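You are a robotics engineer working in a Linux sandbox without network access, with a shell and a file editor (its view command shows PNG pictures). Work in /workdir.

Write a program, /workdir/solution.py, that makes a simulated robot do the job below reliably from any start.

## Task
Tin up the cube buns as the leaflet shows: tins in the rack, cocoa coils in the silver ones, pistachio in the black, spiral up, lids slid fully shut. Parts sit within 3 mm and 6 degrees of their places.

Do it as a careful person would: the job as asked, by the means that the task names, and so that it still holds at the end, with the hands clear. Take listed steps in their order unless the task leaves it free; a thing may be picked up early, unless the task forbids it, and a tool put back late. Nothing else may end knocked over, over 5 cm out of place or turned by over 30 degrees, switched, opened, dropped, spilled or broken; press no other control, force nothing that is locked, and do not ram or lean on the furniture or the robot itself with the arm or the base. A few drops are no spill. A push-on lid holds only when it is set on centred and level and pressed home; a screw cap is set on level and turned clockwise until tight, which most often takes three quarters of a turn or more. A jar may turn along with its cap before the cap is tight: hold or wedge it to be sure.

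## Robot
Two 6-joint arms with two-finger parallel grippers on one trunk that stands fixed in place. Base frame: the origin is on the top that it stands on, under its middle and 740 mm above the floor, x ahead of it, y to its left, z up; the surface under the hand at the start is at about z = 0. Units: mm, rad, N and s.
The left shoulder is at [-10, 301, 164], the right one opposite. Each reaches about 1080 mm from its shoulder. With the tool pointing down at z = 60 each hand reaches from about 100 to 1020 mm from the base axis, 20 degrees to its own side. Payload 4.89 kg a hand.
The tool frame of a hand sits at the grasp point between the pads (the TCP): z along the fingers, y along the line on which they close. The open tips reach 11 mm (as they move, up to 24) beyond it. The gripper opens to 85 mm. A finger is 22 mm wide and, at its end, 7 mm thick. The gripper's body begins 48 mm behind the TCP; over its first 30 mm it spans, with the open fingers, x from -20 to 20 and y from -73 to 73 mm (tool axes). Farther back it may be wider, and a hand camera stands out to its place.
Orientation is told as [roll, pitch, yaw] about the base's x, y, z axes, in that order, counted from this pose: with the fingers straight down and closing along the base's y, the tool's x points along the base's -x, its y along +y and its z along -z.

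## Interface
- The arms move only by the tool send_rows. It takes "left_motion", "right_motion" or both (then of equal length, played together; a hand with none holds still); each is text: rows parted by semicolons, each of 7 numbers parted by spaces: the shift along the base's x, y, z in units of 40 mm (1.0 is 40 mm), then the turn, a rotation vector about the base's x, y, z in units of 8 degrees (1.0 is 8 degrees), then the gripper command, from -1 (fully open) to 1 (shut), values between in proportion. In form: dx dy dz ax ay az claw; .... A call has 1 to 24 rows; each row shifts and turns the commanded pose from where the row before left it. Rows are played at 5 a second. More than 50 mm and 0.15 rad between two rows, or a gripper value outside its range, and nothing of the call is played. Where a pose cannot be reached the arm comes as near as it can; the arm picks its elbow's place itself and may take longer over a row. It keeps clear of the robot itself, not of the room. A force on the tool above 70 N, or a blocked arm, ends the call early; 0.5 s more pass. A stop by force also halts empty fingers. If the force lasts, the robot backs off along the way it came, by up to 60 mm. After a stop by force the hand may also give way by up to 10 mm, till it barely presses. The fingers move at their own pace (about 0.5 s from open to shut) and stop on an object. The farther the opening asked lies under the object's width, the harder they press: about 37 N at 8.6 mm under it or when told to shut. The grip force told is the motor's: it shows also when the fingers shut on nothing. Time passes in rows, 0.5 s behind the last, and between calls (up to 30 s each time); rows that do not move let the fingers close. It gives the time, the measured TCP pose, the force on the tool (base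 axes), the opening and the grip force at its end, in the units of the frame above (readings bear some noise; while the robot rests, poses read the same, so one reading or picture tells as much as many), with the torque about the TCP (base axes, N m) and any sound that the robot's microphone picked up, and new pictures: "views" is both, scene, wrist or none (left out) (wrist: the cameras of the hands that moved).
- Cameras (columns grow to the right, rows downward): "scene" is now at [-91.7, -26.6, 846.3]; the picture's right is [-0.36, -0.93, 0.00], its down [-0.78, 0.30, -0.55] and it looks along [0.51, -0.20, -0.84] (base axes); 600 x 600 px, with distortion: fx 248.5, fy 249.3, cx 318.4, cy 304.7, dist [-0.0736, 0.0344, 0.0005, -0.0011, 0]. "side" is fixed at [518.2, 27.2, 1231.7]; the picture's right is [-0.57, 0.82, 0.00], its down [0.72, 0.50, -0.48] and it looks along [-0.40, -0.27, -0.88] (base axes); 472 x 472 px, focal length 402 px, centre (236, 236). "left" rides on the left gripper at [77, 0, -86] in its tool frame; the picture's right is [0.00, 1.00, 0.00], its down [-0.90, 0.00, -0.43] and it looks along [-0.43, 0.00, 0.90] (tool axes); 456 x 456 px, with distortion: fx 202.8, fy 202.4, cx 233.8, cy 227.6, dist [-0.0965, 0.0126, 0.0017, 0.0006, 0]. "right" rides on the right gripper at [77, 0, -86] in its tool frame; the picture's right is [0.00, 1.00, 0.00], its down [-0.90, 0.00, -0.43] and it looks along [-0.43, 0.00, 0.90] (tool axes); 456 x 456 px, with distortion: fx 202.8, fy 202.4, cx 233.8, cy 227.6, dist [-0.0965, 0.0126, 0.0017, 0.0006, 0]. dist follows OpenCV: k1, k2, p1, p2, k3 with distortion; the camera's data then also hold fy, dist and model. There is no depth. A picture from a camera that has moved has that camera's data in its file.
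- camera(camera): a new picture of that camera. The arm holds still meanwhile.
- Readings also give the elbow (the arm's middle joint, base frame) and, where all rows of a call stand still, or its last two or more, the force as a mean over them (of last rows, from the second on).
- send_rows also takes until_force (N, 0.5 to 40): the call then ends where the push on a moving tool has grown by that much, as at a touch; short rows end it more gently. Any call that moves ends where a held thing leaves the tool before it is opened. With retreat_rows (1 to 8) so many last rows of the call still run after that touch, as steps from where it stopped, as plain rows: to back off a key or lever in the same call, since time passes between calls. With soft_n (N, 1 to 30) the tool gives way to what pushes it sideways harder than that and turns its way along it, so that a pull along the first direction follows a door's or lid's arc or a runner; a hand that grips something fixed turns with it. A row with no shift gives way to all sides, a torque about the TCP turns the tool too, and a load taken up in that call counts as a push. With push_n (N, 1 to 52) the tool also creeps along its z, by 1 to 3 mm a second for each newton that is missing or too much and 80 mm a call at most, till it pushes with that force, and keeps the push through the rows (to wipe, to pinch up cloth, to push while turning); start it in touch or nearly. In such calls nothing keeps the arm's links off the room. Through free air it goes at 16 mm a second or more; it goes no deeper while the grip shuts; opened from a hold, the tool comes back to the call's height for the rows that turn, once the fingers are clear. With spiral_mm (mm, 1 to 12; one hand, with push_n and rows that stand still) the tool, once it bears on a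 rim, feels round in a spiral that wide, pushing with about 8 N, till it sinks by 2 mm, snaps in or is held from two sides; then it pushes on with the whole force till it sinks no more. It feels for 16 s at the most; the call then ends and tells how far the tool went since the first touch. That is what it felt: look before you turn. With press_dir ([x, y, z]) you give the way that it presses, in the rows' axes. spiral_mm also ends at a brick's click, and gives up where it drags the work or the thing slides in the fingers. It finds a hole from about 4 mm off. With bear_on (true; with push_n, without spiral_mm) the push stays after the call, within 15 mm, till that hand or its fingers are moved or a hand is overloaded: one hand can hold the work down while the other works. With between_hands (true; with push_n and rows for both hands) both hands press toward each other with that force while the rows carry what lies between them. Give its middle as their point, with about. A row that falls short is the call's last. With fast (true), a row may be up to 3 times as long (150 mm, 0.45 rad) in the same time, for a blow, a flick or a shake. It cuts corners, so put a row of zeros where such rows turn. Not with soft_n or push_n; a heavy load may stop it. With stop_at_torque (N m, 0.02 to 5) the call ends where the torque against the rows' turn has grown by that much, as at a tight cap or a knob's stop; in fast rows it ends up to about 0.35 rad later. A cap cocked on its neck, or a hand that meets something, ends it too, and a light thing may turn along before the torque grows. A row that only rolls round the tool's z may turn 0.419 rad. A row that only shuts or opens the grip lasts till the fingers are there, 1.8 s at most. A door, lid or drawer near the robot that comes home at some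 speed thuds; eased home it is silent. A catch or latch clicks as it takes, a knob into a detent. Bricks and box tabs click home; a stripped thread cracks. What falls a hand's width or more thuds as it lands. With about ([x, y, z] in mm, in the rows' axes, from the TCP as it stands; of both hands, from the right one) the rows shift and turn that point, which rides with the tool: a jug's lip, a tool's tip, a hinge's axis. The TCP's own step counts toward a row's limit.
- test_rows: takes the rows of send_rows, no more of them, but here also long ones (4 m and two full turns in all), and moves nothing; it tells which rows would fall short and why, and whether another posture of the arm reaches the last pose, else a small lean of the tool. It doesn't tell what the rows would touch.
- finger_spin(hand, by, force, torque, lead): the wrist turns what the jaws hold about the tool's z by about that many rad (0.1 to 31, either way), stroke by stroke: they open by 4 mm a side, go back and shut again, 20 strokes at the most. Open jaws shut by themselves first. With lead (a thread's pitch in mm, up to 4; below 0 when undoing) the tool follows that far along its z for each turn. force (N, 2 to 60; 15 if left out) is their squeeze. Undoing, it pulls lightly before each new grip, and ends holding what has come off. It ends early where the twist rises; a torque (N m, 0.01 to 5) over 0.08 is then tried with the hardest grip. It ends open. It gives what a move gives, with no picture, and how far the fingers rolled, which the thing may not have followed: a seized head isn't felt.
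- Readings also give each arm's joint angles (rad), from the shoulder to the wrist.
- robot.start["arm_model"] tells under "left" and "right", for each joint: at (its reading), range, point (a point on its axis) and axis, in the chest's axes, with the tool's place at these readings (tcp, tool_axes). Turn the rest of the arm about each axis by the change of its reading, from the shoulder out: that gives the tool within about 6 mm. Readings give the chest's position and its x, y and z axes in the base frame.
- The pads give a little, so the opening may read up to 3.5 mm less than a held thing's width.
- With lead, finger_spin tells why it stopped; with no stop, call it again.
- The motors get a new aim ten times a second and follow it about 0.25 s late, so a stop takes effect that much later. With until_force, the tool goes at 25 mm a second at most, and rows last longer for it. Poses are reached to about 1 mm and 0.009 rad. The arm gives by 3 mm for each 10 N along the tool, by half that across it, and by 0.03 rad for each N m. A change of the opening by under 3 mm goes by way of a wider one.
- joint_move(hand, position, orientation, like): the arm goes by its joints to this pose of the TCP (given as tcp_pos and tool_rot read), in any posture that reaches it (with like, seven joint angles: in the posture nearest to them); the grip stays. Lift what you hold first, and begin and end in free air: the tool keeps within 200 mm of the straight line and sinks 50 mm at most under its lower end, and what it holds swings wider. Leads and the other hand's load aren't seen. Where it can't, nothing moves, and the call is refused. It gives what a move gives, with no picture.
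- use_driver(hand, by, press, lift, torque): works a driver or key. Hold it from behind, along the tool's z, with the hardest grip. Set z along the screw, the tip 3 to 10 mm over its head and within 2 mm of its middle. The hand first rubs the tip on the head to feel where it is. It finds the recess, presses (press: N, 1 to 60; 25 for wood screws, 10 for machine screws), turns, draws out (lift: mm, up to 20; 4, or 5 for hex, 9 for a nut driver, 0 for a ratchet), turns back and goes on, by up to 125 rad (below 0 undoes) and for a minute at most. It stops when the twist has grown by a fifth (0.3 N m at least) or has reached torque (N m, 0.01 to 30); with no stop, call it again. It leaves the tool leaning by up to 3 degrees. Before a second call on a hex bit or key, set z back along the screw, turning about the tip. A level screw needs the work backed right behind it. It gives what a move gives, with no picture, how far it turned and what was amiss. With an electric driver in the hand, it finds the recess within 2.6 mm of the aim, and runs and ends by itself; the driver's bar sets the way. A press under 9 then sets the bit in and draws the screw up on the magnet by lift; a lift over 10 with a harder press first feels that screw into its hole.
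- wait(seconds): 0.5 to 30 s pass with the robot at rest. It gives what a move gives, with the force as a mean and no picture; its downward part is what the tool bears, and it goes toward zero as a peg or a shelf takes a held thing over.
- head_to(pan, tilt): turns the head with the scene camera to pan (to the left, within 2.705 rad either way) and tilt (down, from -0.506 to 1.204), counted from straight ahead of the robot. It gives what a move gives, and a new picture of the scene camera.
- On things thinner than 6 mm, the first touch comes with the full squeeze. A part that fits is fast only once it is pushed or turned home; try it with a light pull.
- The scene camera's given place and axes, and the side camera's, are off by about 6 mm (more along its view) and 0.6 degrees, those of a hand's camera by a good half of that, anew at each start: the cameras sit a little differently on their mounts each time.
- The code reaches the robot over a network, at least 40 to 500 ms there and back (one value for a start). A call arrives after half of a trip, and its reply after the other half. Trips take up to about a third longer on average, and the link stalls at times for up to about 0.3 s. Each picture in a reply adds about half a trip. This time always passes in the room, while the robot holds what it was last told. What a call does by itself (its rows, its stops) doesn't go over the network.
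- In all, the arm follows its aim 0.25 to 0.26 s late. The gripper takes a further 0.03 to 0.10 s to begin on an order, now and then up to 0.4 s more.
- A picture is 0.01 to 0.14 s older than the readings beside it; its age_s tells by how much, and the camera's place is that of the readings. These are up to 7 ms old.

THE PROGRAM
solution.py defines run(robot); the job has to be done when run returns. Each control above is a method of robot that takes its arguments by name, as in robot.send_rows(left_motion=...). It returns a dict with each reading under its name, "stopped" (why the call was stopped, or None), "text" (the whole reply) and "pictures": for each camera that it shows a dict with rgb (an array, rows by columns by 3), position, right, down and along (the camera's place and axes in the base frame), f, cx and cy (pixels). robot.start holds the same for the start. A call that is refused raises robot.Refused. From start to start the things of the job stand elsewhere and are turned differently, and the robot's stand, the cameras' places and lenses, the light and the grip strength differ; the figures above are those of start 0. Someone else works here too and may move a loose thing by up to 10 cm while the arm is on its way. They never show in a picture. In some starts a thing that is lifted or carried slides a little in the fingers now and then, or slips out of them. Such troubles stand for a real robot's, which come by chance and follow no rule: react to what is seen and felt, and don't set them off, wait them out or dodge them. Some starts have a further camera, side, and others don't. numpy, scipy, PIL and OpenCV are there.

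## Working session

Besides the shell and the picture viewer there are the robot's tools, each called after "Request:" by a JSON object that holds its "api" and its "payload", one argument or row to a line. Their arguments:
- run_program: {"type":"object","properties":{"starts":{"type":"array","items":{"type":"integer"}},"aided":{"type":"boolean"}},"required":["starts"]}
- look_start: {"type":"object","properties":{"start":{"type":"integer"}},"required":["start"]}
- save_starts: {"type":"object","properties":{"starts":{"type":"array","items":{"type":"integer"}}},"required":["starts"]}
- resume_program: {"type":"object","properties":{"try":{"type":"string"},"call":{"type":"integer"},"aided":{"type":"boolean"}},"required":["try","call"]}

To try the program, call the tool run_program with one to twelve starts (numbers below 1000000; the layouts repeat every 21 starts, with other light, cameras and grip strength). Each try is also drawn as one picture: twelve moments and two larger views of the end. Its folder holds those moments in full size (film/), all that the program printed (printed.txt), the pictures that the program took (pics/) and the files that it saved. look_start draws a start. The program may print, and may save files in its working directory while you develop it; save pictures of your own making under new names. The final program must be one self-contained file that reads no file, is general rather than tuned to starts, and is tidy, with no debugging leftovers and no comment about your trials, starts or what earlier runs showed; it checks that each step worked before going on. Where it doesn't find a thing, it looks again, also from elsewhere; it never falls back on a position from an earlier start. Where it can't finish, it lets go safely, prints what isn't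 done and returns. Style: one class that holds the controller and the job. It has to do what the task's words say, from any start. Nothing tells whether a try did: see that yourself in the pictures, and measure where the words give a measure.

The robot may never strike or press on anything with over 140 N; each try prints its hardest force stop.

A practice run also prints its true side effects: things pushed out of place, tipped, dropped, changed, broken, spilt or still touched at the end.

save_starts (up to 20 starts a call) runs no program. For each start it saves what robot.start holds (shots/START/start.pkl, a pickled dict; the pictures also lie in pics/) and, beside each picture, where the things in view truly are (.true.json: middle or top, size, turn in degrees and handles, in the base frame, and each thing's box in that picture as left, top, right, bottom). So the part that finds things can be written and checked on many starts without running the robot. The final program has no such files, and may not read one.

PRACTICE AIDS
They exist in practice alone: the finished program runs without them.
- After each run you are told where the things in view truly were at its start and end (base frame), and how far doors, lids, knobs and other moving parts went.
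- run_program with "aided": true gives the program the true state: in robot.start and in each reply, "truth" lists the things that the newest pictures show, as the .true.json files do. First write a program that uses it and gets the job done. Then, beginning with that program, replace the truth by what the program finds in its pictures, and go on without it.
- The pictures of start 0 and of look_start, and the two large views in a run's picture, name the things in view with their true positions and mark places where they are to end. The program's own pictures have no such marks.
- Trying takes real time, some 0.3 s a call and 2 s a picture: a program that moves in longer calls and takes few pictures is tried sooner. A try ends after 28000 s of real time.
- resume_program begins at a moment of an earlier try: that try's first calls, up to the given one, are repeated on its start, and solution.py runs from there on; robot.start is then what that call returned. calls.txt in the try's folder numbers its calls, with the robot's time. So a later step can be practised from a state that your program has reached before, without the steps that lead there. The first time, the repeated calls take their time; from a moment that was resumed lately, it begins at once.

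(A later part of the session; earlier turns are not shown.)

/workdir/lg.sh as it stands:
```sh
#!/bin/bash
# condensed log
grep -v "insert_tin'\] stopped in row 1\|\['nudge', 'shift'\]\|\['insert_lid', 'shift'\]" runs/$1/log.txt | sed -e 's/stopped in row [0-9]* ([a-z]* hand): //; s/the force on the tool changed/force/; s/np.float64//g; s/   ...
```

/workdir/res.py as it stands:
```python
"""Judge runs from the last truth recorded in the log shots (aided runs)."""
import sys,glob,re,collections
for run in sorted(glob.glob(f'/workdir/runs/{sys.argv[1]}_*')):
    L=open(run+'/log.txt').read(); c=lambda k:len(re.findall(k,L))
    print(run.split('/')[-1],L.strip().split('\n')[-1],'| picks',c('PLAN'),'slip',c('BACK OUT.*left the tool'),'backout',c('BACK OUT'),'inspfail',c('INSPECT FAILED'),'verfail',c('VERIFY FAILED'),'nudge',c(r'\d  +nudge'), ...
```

Request:
{"api": "run_program", "payload": {
  "starts": [22,23,25,26,27,28,30,31,35,36,38,39],
  "aided": true
}}

```text
start 22: the program ran to its end; ended at 531 s after 473 calls; force stops 0; side effects: none; picture: runs/018_start22/film.png
truly, at the start (base frame, mm): tin rack middle [252.0, 50.0, 15.0], turned -90.0 degrees; cube tin middle [131.0, 154.0, 28.0], turned 92.0 degrees; cocoa dough coil middle [375.0, -58.0, 22.0], turned 90.0 degrees; sliding lid middle [128.0, -60.0, 13.0], turned 123.0 degrees; cube tin middle [286.0, 429.0, 28.0], turned 168.0 degrees; pistachio dough coil middle [461.0, -14.0, 14.0], turned 81.0 degrees; sliding lid middle [272.0, -328.0, 13.0], turned -64.0 degrees; cube tin middle [394.0, 263.0, 28.0], turned 161.0 degrees; cocoa dough coil middle [431.0, 119.0, 18.0], turned -77.0 degrees; sliding lid middle [141.0, -235.0, 13.0], turned 45.0 degrees; cube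 tin middle [425.0, 360.0, 28.0], turned -31.0 degrees; pistachio dough coil middle [394.0, 10.0, 22.0], turned 7.0 degrees; sliding lid middle [473.0, -284.0, 13.0], turned -113.0 degrees; pastry board middle [375.0, -23.0, 4.0], turned -90.0 degrees; leaflet middle [614.0, 49.0, 133.0], turned -93.0 degrees; brownie pack middle [146.0, -685.0, 9.0], turned -4.0 degrees
truly, at the end (base frame, mm): tin rack middle [253.0, 50.0, 15.0], turned -90.0 degrees; cube tin middle [262.0, 183.0, 31.0], turned 90.0 degrees; cocoa dough coil middle [262.0, 5.0, 21.0], turned 98.0 degrees; sliding lid middle [264.0, -80.0, 67.0], turned -90.0 degrees; cube tin middle [263.0, -81.0, 31.0], turned -90.0 degrees; pistachio dough coil middle [262.0, 96.0, 21.0], turned 136.0 degrees; sliding lid middle [263.0, 96.0, 67.0], turned -90.0 degrees; cube tin middle [263.0, 6.0, 31.0], turned -90.0 degrees; cocoa dough coil middle [262.0, 183.0, 21.0], turned -45.0 degrees; sliding lid middle [264.0, 5.0, 67.0], turned -90.0 degrees; cube tin middle [263.0, 95.0, 31.0], turned 90.0 degrees; pistachio dough coil middle [263.0, -80.0, 21.0], turned 67.0 degrees; sliding lid middle [263.0, 184.0, 67.0], turned -90.0 degrees; pastry board middle [375.0, -23.0, 4.0], turned -90.0 degrees; leaflet middle [614.0, 49.0, 133.0], turned -93.0 degrees
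All four buns are tinned up.

start 23: the program ran to its end; ended at 772 s after 605 calls; force stops 0; side effects: none; picture: runs/018_start23/film.png
truly, at the start (base frame, mm): tin rack middle [254.0, -161.0, 15.0], turned -91.0 degrees; cube tin middle [267.0, 114.0, 28.0], turned -98.0 degrees; cocoa dough coil middle [90.0, -52.0, 14.0], turned 50.0 degrees; sliding lid middle [87.0, -286.0, 13.0], turned 118.0 degrees; cube tin middle [133.0, 235.0, 28.0], turned 120.0 degrees; pistachio dough coil middle [442.0, -123.0, 19.0], turned -54.0 degrees; sliding lid middle [270.0, -556.0, 13.0], turned -84.0 degrees; cube tin middle [502.0, 159.0, 28.0], turned -161.0 degrees; cocoa dough coil middle [414.0, -32.0, 22.0], turned 46.0 degrees; sliding lid middle [383.0, -497.0, 13.0], turned -147.0 degrees; cube tin middle [383.0, 71.0, 28.0], turned -138.0 degrees; pistachio dough coil middle [50.0, 109.0, 14.0], turned 126.0 degrees; sliding lid middle [185.0, -435.0, 13.0], turned -112.0 degrees; leaflet middle [599.0, -174.0, 133.0], turned -95.0 degrees; pastry board middle [393.0, -146.0, 4.0], turned -84.0 degrees
truly, at the end (base frame, mm): tin rack middle [255.0, -161.0, 15.0], turned -91.0 degrees; cube tin middle [267.0, -29.0, 31.0], turned 89.0 degrees; cocoa dough coil middle [263.0, -206.0, 21.0], turned -13.0 degrees; sliding lid middle [268.0, -30.0, 67.0], turned -91.0 degrees; cube tin middle [262.0, -294.0, 31.0], turned -91.0 degrees; pistachio dough coil middle [266.0, -118.0, 21.0], turned 3.0 degrees; sliding lid middle [265.0, -205.0, 67.0], turned -91.0 degrees; cube tin middle [264.0, -205.0, 31.0], turned -91.0 degrees; cocoa dough coil middle [266.0, -30.0, 21.0], turned 70.0 degrees; sliding lid middle [266.0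, -117.0, 67.0], turned -91.0 degrees; cube tin middle [266.0, -118.0, 31.0], turned -91.0 degrees; pistachio dough coil middle [262.0, -294.0, 21.0], turned 148.0 degrees; sliding lid middle [185.0, -435.0, 13.0], turned -112.0 degrees; pastry board middle [393.0, -146.0, 4.0], turned -84.0 degrees
Trouble with a tin: the fingers did not close on the part
Not in place: lid 4

start 25: the program ran to its end; ended at 544 s after 487 calls; force stops 0; side effects: none; picture: runs/018_start25/film.png
truly, at the start (base frame, mm): tin rack middle [252.0, -50.0, 15.0], turned -90.0 degrees; cube tin middle [261.0, 196.0, 28.0], turned -82.0 degrees; cocoa dough coil middle [349.0, -166.0, 22.0], turned -68.0 degrees; sliding lid middle [70.0, -152.0, 13.0], turned 158.0 degrees; cube tin middle [170.0, 313.0, 28.0], turned -105.0 degrees; pistachio dough coil middle [426.0, 65.0, 22.0], turned -15.0 degrees; sliding lid middle [235.0, -362.0, 13.0], turned -45.0 degrees; cube tin middle [306.0, 324.0, 28.0], turned 3.0 degrees; cocoa dough coil middle [167.0, 222.0, 14.0], turned -76.0 degrees; sliding lid middle [386.0, -530.0, 13.0], turned 5.0 degrees; cube tin middle [427.0, 231.0, 28.0], turned -78.0 degrees; pistachio dough coil middle [116.0, -22.0, 14.0], turned -113.0 degrees; sliding lid middle [386.0, -270.0, 13.0], turned 161.0 degrees; leaflet middle [620.0, -140.0, 133.0], turned -89.0 degrees; pastry board middle [389.0, -37.0, 4.0], turned -94.0 degrees
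truly, at the end (base frame, mm): tin rack middle [252.0, -50.0, 15.0], turned -90.0 degrees; cube tin middle [262.0, 82.0, 31.0], turned -90.0 degrees; cocoa dough coil middle [262.0, -94.0, 21.0], turned -6.0 degrees; sliding lid middle [263.0, -5.0, 67.0], turned -90.0 degrees; cube tin middle [262.0, -182.0, 31.0], turned -90.0 degrees; pistachio dough coil middle [263.0, -5.0, 21.0], turned 16.0 degrees; sliding lid middle [263.0, -182.0, 67.0], turned -90.0 degrees; cube tin middle [262.0, -94.0, 31.0], turned 90.0 degrees; cocoa dough coil middle [261.0, 81.0, 21.0], turned -76.0 degrees; sliding lid middle [263.0, -94.0, 67.0], turned -90.0 degrees; cube tin middle [262.0, -6.0, 31.0], turned -90.0 degrees; pistachio dough coil middle [262.0, -181.0, 21.0], turned 42.0 degrees; sliding lid middle [263.0, 82.0, 67.0], turned -90.0 degrees; pastry board middle [389.0, -37.0, 4.0], turned -94.0 degrees; leaflet middle [620.0, -140.0, 133.0], turned -89.0 degrees
All four buns are tinned up.

start 26: the program ran to its end; ended at 598 s after 514 calls; force stops 0; side effects: none; picture: runs/018_start26/film.png
truly, at the start (base frame, mm): tin rack middle [252.0, -50.0, 15.0], turned -90.0 degrees; cube tin middle [245.0, 206.0, 28.0], turned -75.0 degrees; cocoa dough coil middle [154.0, -88.0, 14.0], turned 162.0 degrees; sliding lid middle [256.0, -340.0, 13.0], turned -92.0 degrees; cube tin middle [242.0, 315.0, 28.0], turned -95.0 degrees; pistachio dough coil middle [428.0, -197.0, 19.0], turned 145.0 degrees; sliding lid middle [44.0, -284.0, 13.0], turned -158.0 degrees; cube tin middle [73.0, 268.0, 28.0], turned 20.0 degrees; cocoa dough coil middle [78.0, -165.0, 14.0], turned 41.0 degrees; sliding lid middle [423.0, -402.0,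 13.0], turned -4.0 degrees; cube tin middle [347.0, 187.0, 28.0], turned 176.0 degrees; pistachio dough coil middle [395.0, 31.0, 22.0], turned -55.0 degrees; sliding lid middle [360.0, -302.0, 13.0], turned -71.0 degrees; pastry board middle [405.0, -39.0, 4.0], turned -84.0 degrees; leaflet middle [588.0, 56.0, 133.0], turned -87.0 degrees
truly, at the end (base frame, mm): tin rack middle [253.0, -50.0, 15.0], turned -90.0 degrees; cube tin middle [262.0, 82.0, 31.0], turned -90.0 degrees; sliding lid middle [264.0, -7.0, 67.0], turned -90.0 degrees; cube tin middle [263.0, -6.0, 31.0], turned -90.0 degrees; pistachio dough coil middle [263.0, -7.0, 21.0], turned -160.0 degrees; sliding lid middle [265.0, -180.0, 67.0], turned -90.0 degrees; cube tin middle [263.0, -93.0, 31.0], turned 90.0 degrees; cocoa dough coil middle [263.0, -93.0, 21.0], turned 53.0 degrees; sliding lid middle [264.0, -92.0, 67.0], turned -90.0 degrees; cube tin middle [264.0, -181.0, 31.0], turned -90.0 degrees; pistachio dough coil middle [263.0, -181.0, 21.0], turned -17.0 degrees; sliding lid middle [263.0, 82.0, 67.0], turned -90.0 degrees; pastry board middle [405.0, -39.0, 4.0], turned -84.0 degrees
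Trouble with a tin: stopped in row 2 (right hand): the held thing left the tool; the commanded pose is now the measured one
Trouble with a lid: stopped in row 3 (left hand): the held thing left the tool; the commanded pose is now the measured one
All four buns are tinned up.

start 27: the program ran to its end; ended at 565 s after 503 calls; force stops 0; side effects: none; picture: runs/018_start27/film.png
truly, at the start (base frame, mm): tin rack middle [248.0, -154.0, 15.0], turned -89.0 degrees; cube tin middle [225.0, 108.0, 28.0], turned 65.0 degrees; cocoa dough coil middle [194.0, -496.0, 14.0], turned -74.0 degrees; sliding lid middle [300.0, -414.0, 13.0], turned 121.0 degrees; cube tin middle [92.0, 240.0, 28.0], turned 167.0 degrees; pistachio dough coil middle [73.0, -268.0, 14.0], turned -123.0 degrees; sliding lid middle [223.0, -621.0, 13.0], turned -35.0 degrees; cube tin middle [422.0, 68.0, 28.0], turned 8.0 degrees; cocoa dough coil middle [440.0, -235.0, 22.0], turned 165.0 degrees; sliding lid middle [343.0, -576.0, 13.0], turned -149.0 degrees; cube tin middle [417.0, 205.0, 28.0], turned -53.0 degrees; pistachio dough coil middle [464.0, -309.0, 22.0], turned 30.0 degrees; sliding lid middle [408.0, -458.0, 13.0], turned -125.0 degrees; leaflet middle [630.0, -192.0, 133.0], turned -89.0 degrees; pastry board middle [415.0, -196.0, 4.0], turned -73.0 degrees
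truly, at the end (base frame, mm): tin rack middle [248.0, -154.0, 15.0], turned -90.0 degrees; cube tin middle [259.0, -198.0, 31.0], turned 90.0 degrees; cocoa dough coil middle [260.0, -198.0, 21.0], turned 172.0 degrees; sliding lid middle [258.0, -21.0, 67.0], turned -90.0 degrees; cube tin middle [259.0, -286.0, 31.0], turned 90.0 degrees; sliding lid middle [260.0, -198.0, 67.0], turned -90.0 degrees; cube tin middle [257.0, -21.0, 31.0], turned -90.0 degrees; cocoa dough coil middle [257.0, -21.0, 21.0], turned -126.0 degrees; sliding lid middle [259.0, -110.0, 67.0], turned -89.0 degrees; cube tin middle [258.0, -110.0, 31.0], turned -89.0 degrees; pistachio dough coil middle [258.0, -110.0, 21.0], turned 153.0 degrees; sliding lid middle [260.0, -286.0, 67.0], turned -90.0 degrees; pastry board middle [415.0, -196.0, 4.0], turned -73.0 degrees; leaflet middle [630.0, -192.0, 133.0], turned -89.0 degrees
Trouble with a tin: the fingers did not close on the part
All four buns are tinned up.

start 28: the program ran to its end; ended at 637 s after 537 calls; force stops 0; side effects: none; picture: runs/018_start28/film.png
truly, at the start (base frame, mm): tin rack middle [252.0, 50.0, 15.0], turned -90.0 degrees; cube tin middle [92.0, 287.0, 28.0], turned 50.0 degrees; cocoa dough coil middle [438.0, -148.0, 14.0], turned -147.0 degrees; sliding lid middle [129.0, -200.0, 13.0], turned 140.0 degrees; cube tin middle [361.0, 410.0, 28.0], turned -42.0 degrees; pistachio dough coil middle [444.0, 106.0, 14.0], turned -28.0 degrees; sliding lid middle [172.0, -335.0, 13.0], turned -160.0 degrees; cube tin middle [190.0, 396.0, 28.0], turned -30.0 degrees; cocoa dough coil middle [344.0, -51.0, 22.0], turned 37.0 degrees; sliding lid middle [468.0, -392.0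, 13.0], turned -122.0 degrees; cube tin middle [448.0, 282.0, 28.0], turned 176.0 degrees; pistachio dough coil middle [143.0, -83.0, 14.0], turned -130.0 degrees; sliding lid middle [289.0, -232.0, 13.0], turned 131.0 degrees; leaflet middle [610.0, 63.0, 133.0], turned -86.0 degrees; pastry board middle [376.0, 50.0, 4.0], turned -90.0 degrees
truly, at the end (base frame, mm): tin rack middle [254.0, 51.0, 15.0], turned -90.0 degrees; cube tin middle [264.0, 8.0, 31.0], turned 90.0 degrees; cocoa dough coil middle [263.0, 183.0, 21.0], turned -111.0 degrees; sliding lid middle [265.0, 8.0, 67.0], turned -90.0 degrees; cube tin middle [265.0, -80.0, 31.0], turned -90.0 degrees; pistachio dough coil middle [264.0, 95.0, 21.0], turned 2.0 degrees; sliding lid middle [266.0, -80.0, 67.0], turned -90.0 degrees; cube tin middle [263.0, 184.0, 31.0], turned -90.0 degrees; cocoa dough coil middle [265.0, 6.0, 21.0], turned 94.0 degrees; sliding lid middle [264.0, 96.0, 67.0], turned -90.0 degrees; cube tin middle [263.0, 96.0, 31.0], turned -90.0 degrees; pistachio dough coil middle [265.0, -80.0, 21.0], turned -156.0 degrees; sliding lid middle [264.0, 184.0, 67.0], turned -90.0 degrees; pastry board middle [376.0, 50.0, 4.0], turned -90.0 degrees; leaflet middle [610.0, 63.0, 133.0], turned -86.0 degrees
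Trouble with a lid: stopped in row 1 (right hand): the held thing left the tool; the commanded pose is now the measured one
All four buns are tinned up.

start 30: the program ran to its end; ended at 599 s after 468 calls; force stops 0; side effects: none; picture: runs/018_start30/film.png
truly, at the start (base frame, mm): tin rack middle [270.0, 14.0, 15.0], turned -90.0 degrees; cube tin middle [251.0, 328.0, 28.0], turned -25.0 degrees; cocoa dough coil middle [392.0, 128.0, 22.0], turned 134.0 degrees; sliding lid middle [200.0, -249.0, 13.0], turned 176.0 degrees; cube tin middle [140.0, 238.0, 28.0], turned 173.0 degrees; pistachio dough coil middle [104.0, 71.0, 14.0], turned -20.0 degrees; sliding lid middle [246.0, -350.0, 13.0], turned -118.0 degrees; cube tin middle [357.0, 404.0, 28.0], turned 12.0 degrees; cocoa dough coil middle [534.0, 403.0, 14.0], turned -101.0 degrees; sliding lid middle [408.0, -340.0, 13.0], turned 143.0 degrees; cube tin middle [423.0, 306.0, 28.0], turned 66.0 degrees; pistachio dough coil middle [90.0, -35.0, 14.0], turned 42.0 degrees; sliding lid middle [414.0, -148.0, 13.0], turned -43.0 degrees; pastry board middle [396.0, 77.0, 4.0], turned -90.0 degrees; leaflet middle [608.0, 139.0, 133.0], turned -87.0 degrees; brownie pack middle [146.0, -685.0, 9.0], turned -4.0 degrees
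truly, at the end (base frame, mm): tin rack middle [273.0, 14.0, 15.0], turned -89.0 degrees; cube tin middle [281.0, 147.0, 31.0], turned -89.0 degrees; sliding lid middle [283.0, 58.0, 67.0], turned -89.0 degrees; cube tin middle [285.0, -117.0, 31.0], turned -89.0 degrees; pistachio dough coil middle [286.0, -116.0, 21.0], turned -17.0 degrees; sliding lid middle [284.0, -29.0, 67.0], turned -89.0 degrees; sliding lid middle [282.0, 147.0, 67.0], turned -89.0 degrees; cube tin middle [282.0, 58.0, 31.0], turned 91.0 degrees; pistachio dough coil middle [282.0, 59.0, 21.0], turned -45.0 degrees; sliding lid middle [285.0, -116.0, 67.0], turned -89.0 degrees; pastry board middle [396.0, 77.0, 4.0], turned -90.0 degrees; leaflet middle [608.0, 139.0, 133.0], turned -87.0 degrees; docker handle middle [264.0, 576.0, 12.0], turned -87.0 degrees; drying board middle [406.0, 565.0, 10.0], turned -90.0 degrees; docker frame middle [406.0, 572.0, 24.0], turned -180.0 degrees
All four buns are tinned up.

start 31: the program ran to its end; ended at 791 s after 627 calls; force stops 0; side effects: none; picture: runs/018_start31/film.png
truly, at the start (base frame, mm): tin rack middle [129.0, 8.0, 15.0], turned -88.0 degrees; cube tin middle [386.0, 369.0, 28.0], turned 93.0 degrees; cocoa dough coil middle [409.0, 183.0, 22.0], turned 142.0 degrees; sliding lid middle [263.0, -107.0, 13.0], turned 113.0 degrees; cube tin middle [217.0, 249.0, 28.0], turned 166.0 degrees; pistachio dough coil middle [415.0, -114.0, 14.0], turned 137.0 degrees; sliding lid middle [174.0, -332.0, 13.0], turned 109.0 degrees; cube tin middle [406.0, 468.0, 28.0], turned -164.0 degrees; cocoa dough coil middle [455.0, 84.0, 22.0], turned 129.0 degrees; sliding lid middle [317.0, -220.0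, 13.0], turned 165.0 degrees; cube tin middle [216.0, 338.0, 28.0], turned -98.0 degrees; pistachio dough coil middle [237.0, 166.0, 14.0], turned -6.0 degrees; sliding lid middle [260.0, 53.0, 13.0], turned 37.0 degrees; leaflet middle [609.0, 62.0, 133.0], turned -90.0 degrees; pastry board middle [416.0, 151.0, 4.0], turned -84.0 degrees; brownie pack middle [146.0, -635.0, 9.0], turned -4.0 degrees
truly, at the end (base frame, mm): tin rack middle [137.0, 10.0, 15.0], turned -90.0 degrees; cube tin middle [147.0, 142.0, 31.0], turned 90.0 degrees; cocoa dough coil middle [148.0, -34.0, 21.0], turned -163.0 degrees; sliding lid middle [148.0, 143.0, 67.0], turned -90.0 degrees; cube tin middle [147.0, 55.0, 31.0], turned 90.0 degrees; pistachio dough coil middle [147.0, -120.0, 21.0], turned 162.0 degrees; sliding lid middle [148.0, -32.0, 67.0], turned -90.0 degrees; cube tin middle [147.0, -33.0, 31.0], turned -90.0 degrees; cocoa dough coil middle [147.0, 142.0, 21.0], turned 162.0 degrees; sliding lid middle [148.0, -120.0, 67.0], turned -90.0 degrees; cube tin middle [147.0, -121.0, 31.0], turned -90.0 degrees; pistachio dough coil middle [147.0, 56.0, 21.0], turned 27.0 degrees; sliding lid middle [148.0, 55.0, 67.0], turned -90.0 degrees; pastry board middle [416.0, 151.0, 4.0], turned -84.0 degrees
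Trouble with a lid: the lid does not slide on
Trouble with a lid: the lid does not slide on
All four buns are tinned up.

start 35: the program ran to its end; ended at 666 s after 605 calls; force stops 0; side effects: none; picture: runs/018_start35/film.png
truly, at the start (base frame, mm): tin rack middle [212.0, -91.0, 15.0], turned -90.0 degrees; cube tin middle [40.0, 99.0, 28.0], turned -160.0 degrees; cocoa dough coil middle [162.0, 199.0, 14.0], turned 150.0 degrees; sliding lid middle [334.0, -329.0, 13.0], turned 112.0 degrees; cube tin middle [66.0, 273.0, 28.0], turned -125.0 degrees; pistachio dough coil middle [-1.0, -245.0, 14.0], turned -125.0 degrees; sliding lid middle [216.0, -390.0, 13.0], turned -91.0 degrees; cube tin middle [369.0, 269.0, 28.0], turned -153.0 degrees; cocoa dough coil middle [306.0, 34.0, 22.0], turned -23.0 degrees; sliding lid middle [97.0, -189.0, 13.0], turned 154.0 degrees; cube tin middle [94.0, -75.0, 28.0], turned 85.0 degrees; pistachio dough coil middle [400.0, -94.0, 14.0], turned -16.0 degrees; sliding lid middle [325.0, -510.0, 13.0], turned -98.0 degrees; leaflet middle [542.0, -159.0, 133.0], turned -90.0 degrees; pastry board middle [326.0, -100.0, 4.0], turned -90.0 degrees
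truly, at the end (base frame, mm): tin rack middle [215.0, -91.0, 15.0], turned -90.0 degrees; cube tin middle [225.0, -134.0, 31.0], turned -90.0 degrees; sliding lid middle [226.0, -46.0, 67.0], turned -90.0 degrees; cube tin middle [225.0, -46.0, 31.0], turned -90.0 degrees; pistachio dough coil middle [225.0, -223.0, 21.0], turned 176.0 degrees; sliding lid middle [227.0, -222.0, 67.0], turned -90.0 degrees; cube tin middle [224.0, 41.0, 31.0], turned -89.0 degrees; cocoa dough coil middle [225.0, -135.0, 21.0], turned 36.0 degrees; sliding lid middle [225.0, 41.0, 67.0], turned -89.0 degrees; cube tin middle [226.0, -223.0, 31.0], turned 90.0 degrees; pistachio dough coil middle [226.0, -46.0, 21.0], turned 51.0 degrees; sliding lid middle [226.0, -133.0, 67.0], turned -90.0 degrees; pastry board middle [326.0, -100.0, 4.0], turned -90.0 degrees; leaflet middle [542.0, -159.0, 133.0], turned -90.0 degrees
Trouble with a lid: the lid does not slide on
All four buns are tinned up.

start 36: the program ran to its end; ended at 623 s after 576 calls; force stops 0; side effects: none; picture: runs/018_start36/film.png
truly, at the start (base frame, mm): tin rack middle [252.0, 50.0, 15.0], turned -90.0 degrees; cube tin middle [60.0, 270.0, 28.0], turned 169.0 degrees; cocoa dough coil middle [349.0, -79.0, 22.0], turned -9.0 degrees; sliding lid middle [226.0, -195.0, 13.0], turned -12.0 degrees; cube tin middle [205.0, 361.0, 28.0], turned 50.0 degrees; pistachio dough coil middle [445.0, 0.0, 18.0], turned -152.0 degrees; sliding lid middle [224.0, -312.0, 13.0], turned 6.0 degrees; cube tin middle [358.0, 407.0, 28.0], turned -3.0 degrees; cocoa dough coil middle [414.0, 201.0, 19.0], turned 162.0 degrees; sliding lid middle [369.0, -293.0, 13.0], turned 116.0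 degrees; cube tin middle [426.0, 294.0, 28.0], turned -37.0 degrees; pistachio dough coil middle [329.0, 279.0, 14.0], turned -146.0 degrees; sliding lid middle [421.0, -170.0, 13.0], turned -24.0 degrees; leaflet middle [609.0, 40.0, 133.0], turned -95.0 degrees; pastry board middle [393.0, 43.0, 4.0], turned -97.0 degrees; brownie pack middle [146.0, -685.0, 9.0], turned -4.0 degrees
truly, at the end (base frame, mm): tin rack middle [257.0, 50.0, 15.0], turned -90.0 degrees; cube tin middle [267.0, 7.0, 31.0], turned 90.0 degrees; cocoa dough coil middle [267.0, 6.0, 21.0], turned 48.0 degrees; sliding lid middle [267.0, 95.0, 67.0], turned -90.0 degrees; cube tin middle [267.0, -83.0, 31.0], turned 90.0 degrees; pistachio dough coil middle [267.0, -83.0, 21.0], turned -91.0 degrees; sliding lid middle [268.0, 7.0, 67.0], turned -90.0 degrees; cube tin middle [266.0, 183.0, 31.0], turned 90.0 degrees; cocoa dough coil middle [265.0, 183.0, 21.0], turned 160.0 degrees; sliding lid middle [266.0, 184.0, 67.0], turned -90.0 degrees; cube tin middle [266.0, 95.0, 31.0], turned -90.0 degrees; pistachio dough coil middle [267.0, 93.0, 21.0], turned -151.0 degrees; sliding lid middle [268.0, -83.0, 67.0], turned -90.0 degrees; pastry board middle [393.0, 43.0, 4.0], turned -97.0 degrees; leaflet middle [609.0, 40.0, 133.0], turned -95.0 degrees
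Trouble with a coil: stopped in row 2 (right hand): the held thing left the tool; the commanded pose is now the measured one
Trouble with a lid: the lid does not slide on
All four buns are tinned up.

start 38: the program ran to its end; ended at 816 s after 539 calls; force stops 0; side effects: none; picture: runs/018_start38/film.png
truly, at the start (base frame, mm): tin rack middle [268.0, 22.0, 15.0], turned -90.0 degrees; cube tin middle [121.0, 286.0, 28.0], turned -129.0 degrees; cocoa dough coil middle [138.0, 139.0, 14.0], turned 106.0 degrees; sliding lid middle [82.0, -281.0, 13.0], turned 170.0 degrees; cube tin middle [309.0, 431.0, 28.0], turned -91.0 degrees; pistachio dough coil middle [424.0, -92.0, 22.0], turned -80.0 degrees; sliding lid middle [498.0, -367.0, 13.0], turned -107.0 degrees; cube tin middle [264.0, 336.0, 28.0], turned -44.0 degrees; cocoa dough coil middle [455.0, 187.0, 22.0], turned -127.0 degrees; sliding lid middle [389.0, -340.0, 13.0], turned -66.0 degrees; cube tin middle [514.0, 295.0, 28.0], turned -153.0 degrees; pistachio dough coil middle [468.0, 102.0, 18.0], turned -50.0 degrees; sliding lid middle [239.0, -237.0, 13.0], turned -19.0 degrees; leaflet middle [616.0, -43.0, 133.0], turned -90.0 degrees; pastry board middle [406.0, 46.0, 4.0], turned -96.0 degrees; brownie pack middle [146.0, -685.0, 9.0], turned -4.0 degrees
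truly, at the end (base frame, mm): tin rack middle [271.0, 22.0, 15.0], turned -89.0 degrees; cube tin middle [281.0, -22.0, 31.0], turned -89.0 degrees; cocoa dough coil middle [278.0, 155.0, 21.0], turned 107.0 degrees; sliding lid middle [283.0, -109.0, 67.0], turned -89.0 degrees; cube tin middle [282.0, -110.0, 31.0], turned -89.0 degrees; pistachio dough coil middle [281.0, 65.0, 21.0], turned -49.0 degrees; sliding lid middle [281.0, 67.0, 67.0], turned -90.0 degrees; cube tin middle [279.0, 154.0, 31.0], turned -89.0 degrees; cocoa dough coil middle [281.0, -24.0, 21.0], turned -133.0 degrees; sliding lid middle [280.0, 154.0, 67.0], turned -89.0 degrees; cube tin middle [280.0, 66.0, 31.0], turned -90.0 degrees; pistachio dough coil middle [283.0, -110.0, 21.0], turned 15.0 degrees; sliding lid middle [282.0, -22.0, 67.0], turned -89.0 degrees; pastry board middle [406.0, 46.0, 4.0], turned -96.0 degrees; leaflet middle [616.0, -43.0, 133.0], turned -90.0 degrees
Trouble with a lid: the lid does not slide on
All four buns are tinned up.

start 39: the program ran to its end; ended at 453 s after 412 calls; force stops 0; side effects: none; picture: runs/018_start39/film.png
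truly, at the start (base frame, mm): tin rack middle [244.0, 130.0, 15.0], turned -91.0 degrees; cube tin middle [69.0, 115.0, 28.0], turned -96.0 degrees; cocoa dough coil middle [425.0, 225.0, 19.0], turned 152.0 degrees; sliding lid middle [185.0, -129.0, 13.0], turned 25.0 degrees; cube tin middle [309.0, 404.0, 28.0], turned 170.0 degrees; pistachio dough coil middle [444.0, -259.0, 14.0], turned 75.0 degrees; sliding lid middle [123.0, -258.0, 13.0], turned -110.0 degrees; cube tin middle [205.0, 452.0, 28.0], turned -51.0 degrees; cocoa dough coil middle [344.0, 156.0, 22.0], turned -18.0 degrees; sliding lid middle [238.0, -261.0, 13.0], turned -105.0 degrees; cube tin middle [501.0, 318.0, 28.0], turned 93.0 degrees; pistachio dough coil middle [420.0, 336.0, 14.0], turned 90.0 degrees; sliding lid middle [436.0, -92.0, 13.0], turned 23.0 degrees; leaflet middle [601.0, 55.0, 133.0], turned -89.0 degrees; pastry board middle [378.0, 119.0, 4.0], turned -88.0 degrees
truly, at the end (base frame, mm): tin rack middle [244.0, 130.0, 15.0], turned -91.0 degrees; cube tin middle [258.0, 261.0, 31.0], turned -91.0 degrees; cocoa dough coil middle [257.0, 262.0, 21.0], turned 179.0 degrees; sliding lid middle [254.0, 86.0, 67.0], turned -91.0 degrees; cube tin middle [255.0, 173.0, 31.0], turned -91.0 degrees; pistachio dough coil middle [254.0, 173.0, 21.0], turned 139.0 degrees; sliding lid middle [256.0, 173.0, 67.0], turned -91.0 degrees; cube tin middle [253.0, 87.0, 31.0], turned -91.0 degrees; cocoa dough coil middle [252.0, 85.0, 21.0], turned 43.0 degrees; sliding lid middle [259.0, 261.0, 67.0], turned -91.0 degrees; cube tin middle [251.0, -2.0, 31.0], turned 88.0 degrees; pistachio dough coil middle [251.0, -1.0, 21.0], turned 93.0 degrees; sliding lid middle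 [252.0, -2.0, 67.0], turned -92.0 degrees; pastry board middle [378.0, 119.0, 4.0], turned -88.0 degrees; docker handle middle [264.0, 626.0, 12.0], turned -87.0 degrees; leaflet middle [601.0, 55.0, 133.0], turned -89.0 degrees
All four buns are tinned up.
```

```bash
cd /workdir; python res.py 018; ./lg.sh 018_start23 170 | grep -v " hold \| inspect \|verify\| content\|nudge" | tail -n +4
```

```text
018_start22 531 #92 END cpu 36 | picks 12 slip 0 backout 0 inspfail 0 verfail 0 nudge 2 askew 0 jam 0 pour 0 noplan 0 err 0 | All four buns are tinned up.
018_start23 772 #127 END cpu 131 | picks 15 slip 0 backout 1 inspfail 0 verfail 0 nudge 2 askew 0 jam 1 pour 0 noplan 3 err 0 | Not in place: lid 4
018_start25 544 #96 END cpu 36 | picks 12 slip 0 backout 0 inspfail 0 verfail 0 nudge 4 askew 0 jam 0 pour 0 noplan 0 err 0 | All four buns are tinned up.
018_start26 598 #104 END cpu 45 | picks 14 slip 2 backout 2 inspfail 0 verfail 0 nudge 2 askew 0 jam 0 pour 0 noplan 0 err 0 | All four buns are tinned up.
018_start27 565 #100 END cpu 41 | picks 13 slip 0 backout 1 inspfail 0 verfail 0 nudge 3 askew 0 jam 0 pour 0 noplan 0 err 0 | All four buns are tinned up.
018_start28 637 #109 END cpu 44 | picks 14 slip 1 backout 1 inspfail 1 verfail 0 nudge 4 askew 0 jam 1 pour 0 noplan 0 err 0 | All four buns are tinned up.
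018_start30 599 #91 END cpu 36 | picks 12 slip 0 backout 0 inspfail 0 verfail 0 nudge 1 askew 0 jam 1 pour 0 noplan 0 err 0 | All four buns are tinned up.
018_start31 791 #117 END cpu 65 | picks 15 slip 0 backout 2 inspfail 0 verfail 0 nudge 2 askew 0 jam 7 pour 0 noplan 0 err 0 | All four buns are tinned up.
018_start35 666 #117 END cpu 47 | picks 13 slip 0 backout 1 inspfail 0 verfail 0 nudge 3 askew 0 jam 4 pour 0 noplan 0 err 0 | All four buns are tinned up.
018_start36 623 #107 END cpu 47 | picks 14 slip 1 backout 2 inspfail 0 verfail 0 nudge 1 askew 0 jam 5 pour 0 noplan 0 err 0 | All four buns are tinned up.
018_start38 816 #105 END cpu 46 | picks 14 slip 0 backout 1 inspfail 1 verfail 0 nudge 1 askew 0 jam 3 pour 0 noplan 0 err 0 | All four buns are tinned up.
018_start39 453 #88 END cpu 34 | picks 12 slip 0 backout 0 inspfail 0 verfail 0 nudge 0 askew 0 jam 0 pour 0 noplan 0 err 0 | All four buns are tinned up.
111 #28 EXPLORED sharp {'left': (0.674332405751483), 'right': (0.625328061813345)} mount [array([-1.2, 0.6, 4.3, -0.1, 0.3, 0. ]), array([ 2.9, 1.2, 3.2, -0.1, 0.1, 0.2])
111 #28 PLAN tin (382.9,70.5,0.0 y42 t0) -> 1 right lean 0/0 w 56 cost 14 
143 #33 PLAN tin (501.9,158.7,0.0 y19 t0) -> 0 right lean 0/0 w 56 cost 15 
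156 #35 BACK OUT holding False the fingers did not close on the part
157 #35 SEEK tin [502. 158.9 52.9]
166 #39 discover tin ['(500.8,130.3,0.0 y19 t0) s0 q0.98 l-0.5 ERR[-0.2 -0.7 -0. ] tilt0'] 
166 #39 PLAN tin (500.8,130.3,0.0 y19 t0) -> 2 right lean 0/0 w 56 cost 15 
194 #44 PLAN tin (266.9,113.3,0.0 y82 t0) -> 0 right lean 0/0 w 56 cost 24 
222 #49 PLAN tin (132.8,234.9,0.0 y121 t0) -> 3 right lean 0/0 w 56 cost 34 
256 #54 PLAN coil (414.5,-32.0,8.5 y-0 t0) -> 0 right lean 0/0 w 42 cost 0 
285 #59 PLAN coil (438.0,-124.6,5.7 y0 t19) -> 1 right lean 19/0 w 42 cost 1 
322 #66 PLAN coil (89.7,-51.8,0.0 y-0 t0) -> 2 right lean 0/0 w 42 cost 41 
361 #71 PLAN coil (49.6,109.2,0.0 y-0 t0) -> 3 left lean 0/0 w 42 cost 26 
400 #78 PLAN lid (87.4,-286.8,0.0 y118 t0) -> 0 left lean 15/15 w 3 cost 29 
449 #83 PLAN lid (383.0,-497.7,0.0 y-147 t0) -> 1 right lean 0/0 w 3 cost 28 
473 #86 stop ['insert_lid', '<genexpr>'] force [ 198.4 -116.2 88.1] F [ 0.6 0. -0.3] w 2.8 []
485 #87 stop ['carry_out', 'insert_lid'] force [ 236.9 -116.2 88.3] F [-2.1 0.7 0.5] w 2.8 []
490 #89 PLAN lid (269.8,-556.3,0.0 y-84 t0) -> 2 right lean 15/15 w 70 cost 79 
556 #94 NO PLAN lid
556 #94 SEEK lid [ 255.9 -161.3 12. ]
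566 #98 discover lid [] 
566 #98 discover lid [] 
599 #105 discover lid ['(184.7,-434.7,0.0 y-112 t0) sNone q0.85 l0.4 ERR[-0.3 0.3 -0.3] tilt0'] 
639 #105 NO PLAN lid
639 #105 SEEK lid [ 255.9 -161.3 12. ]
649 #109 discover lid [] 
649 #109 discover lid [] 
682 #116 discover lid ['(184.9,-434.5,0.0 y-112 t0) sNone q0.84 l0.4 ERR[-0.1 0.5 -0.3] tilt0'] 
719 #116 NO PLAN lid
719 #116 SEEK lid [ 255.9 -161.3 12. ]
729 #120 discover lid [] 
729 #120 discover lid [] 
764 #127 discover lid ['(184.9,-434.8,0.0 y-112 t0) sNone q0.89 l0.4 ERR[-0.1 0.2 -0.3] tilt0'] 
772 #127 END 
```

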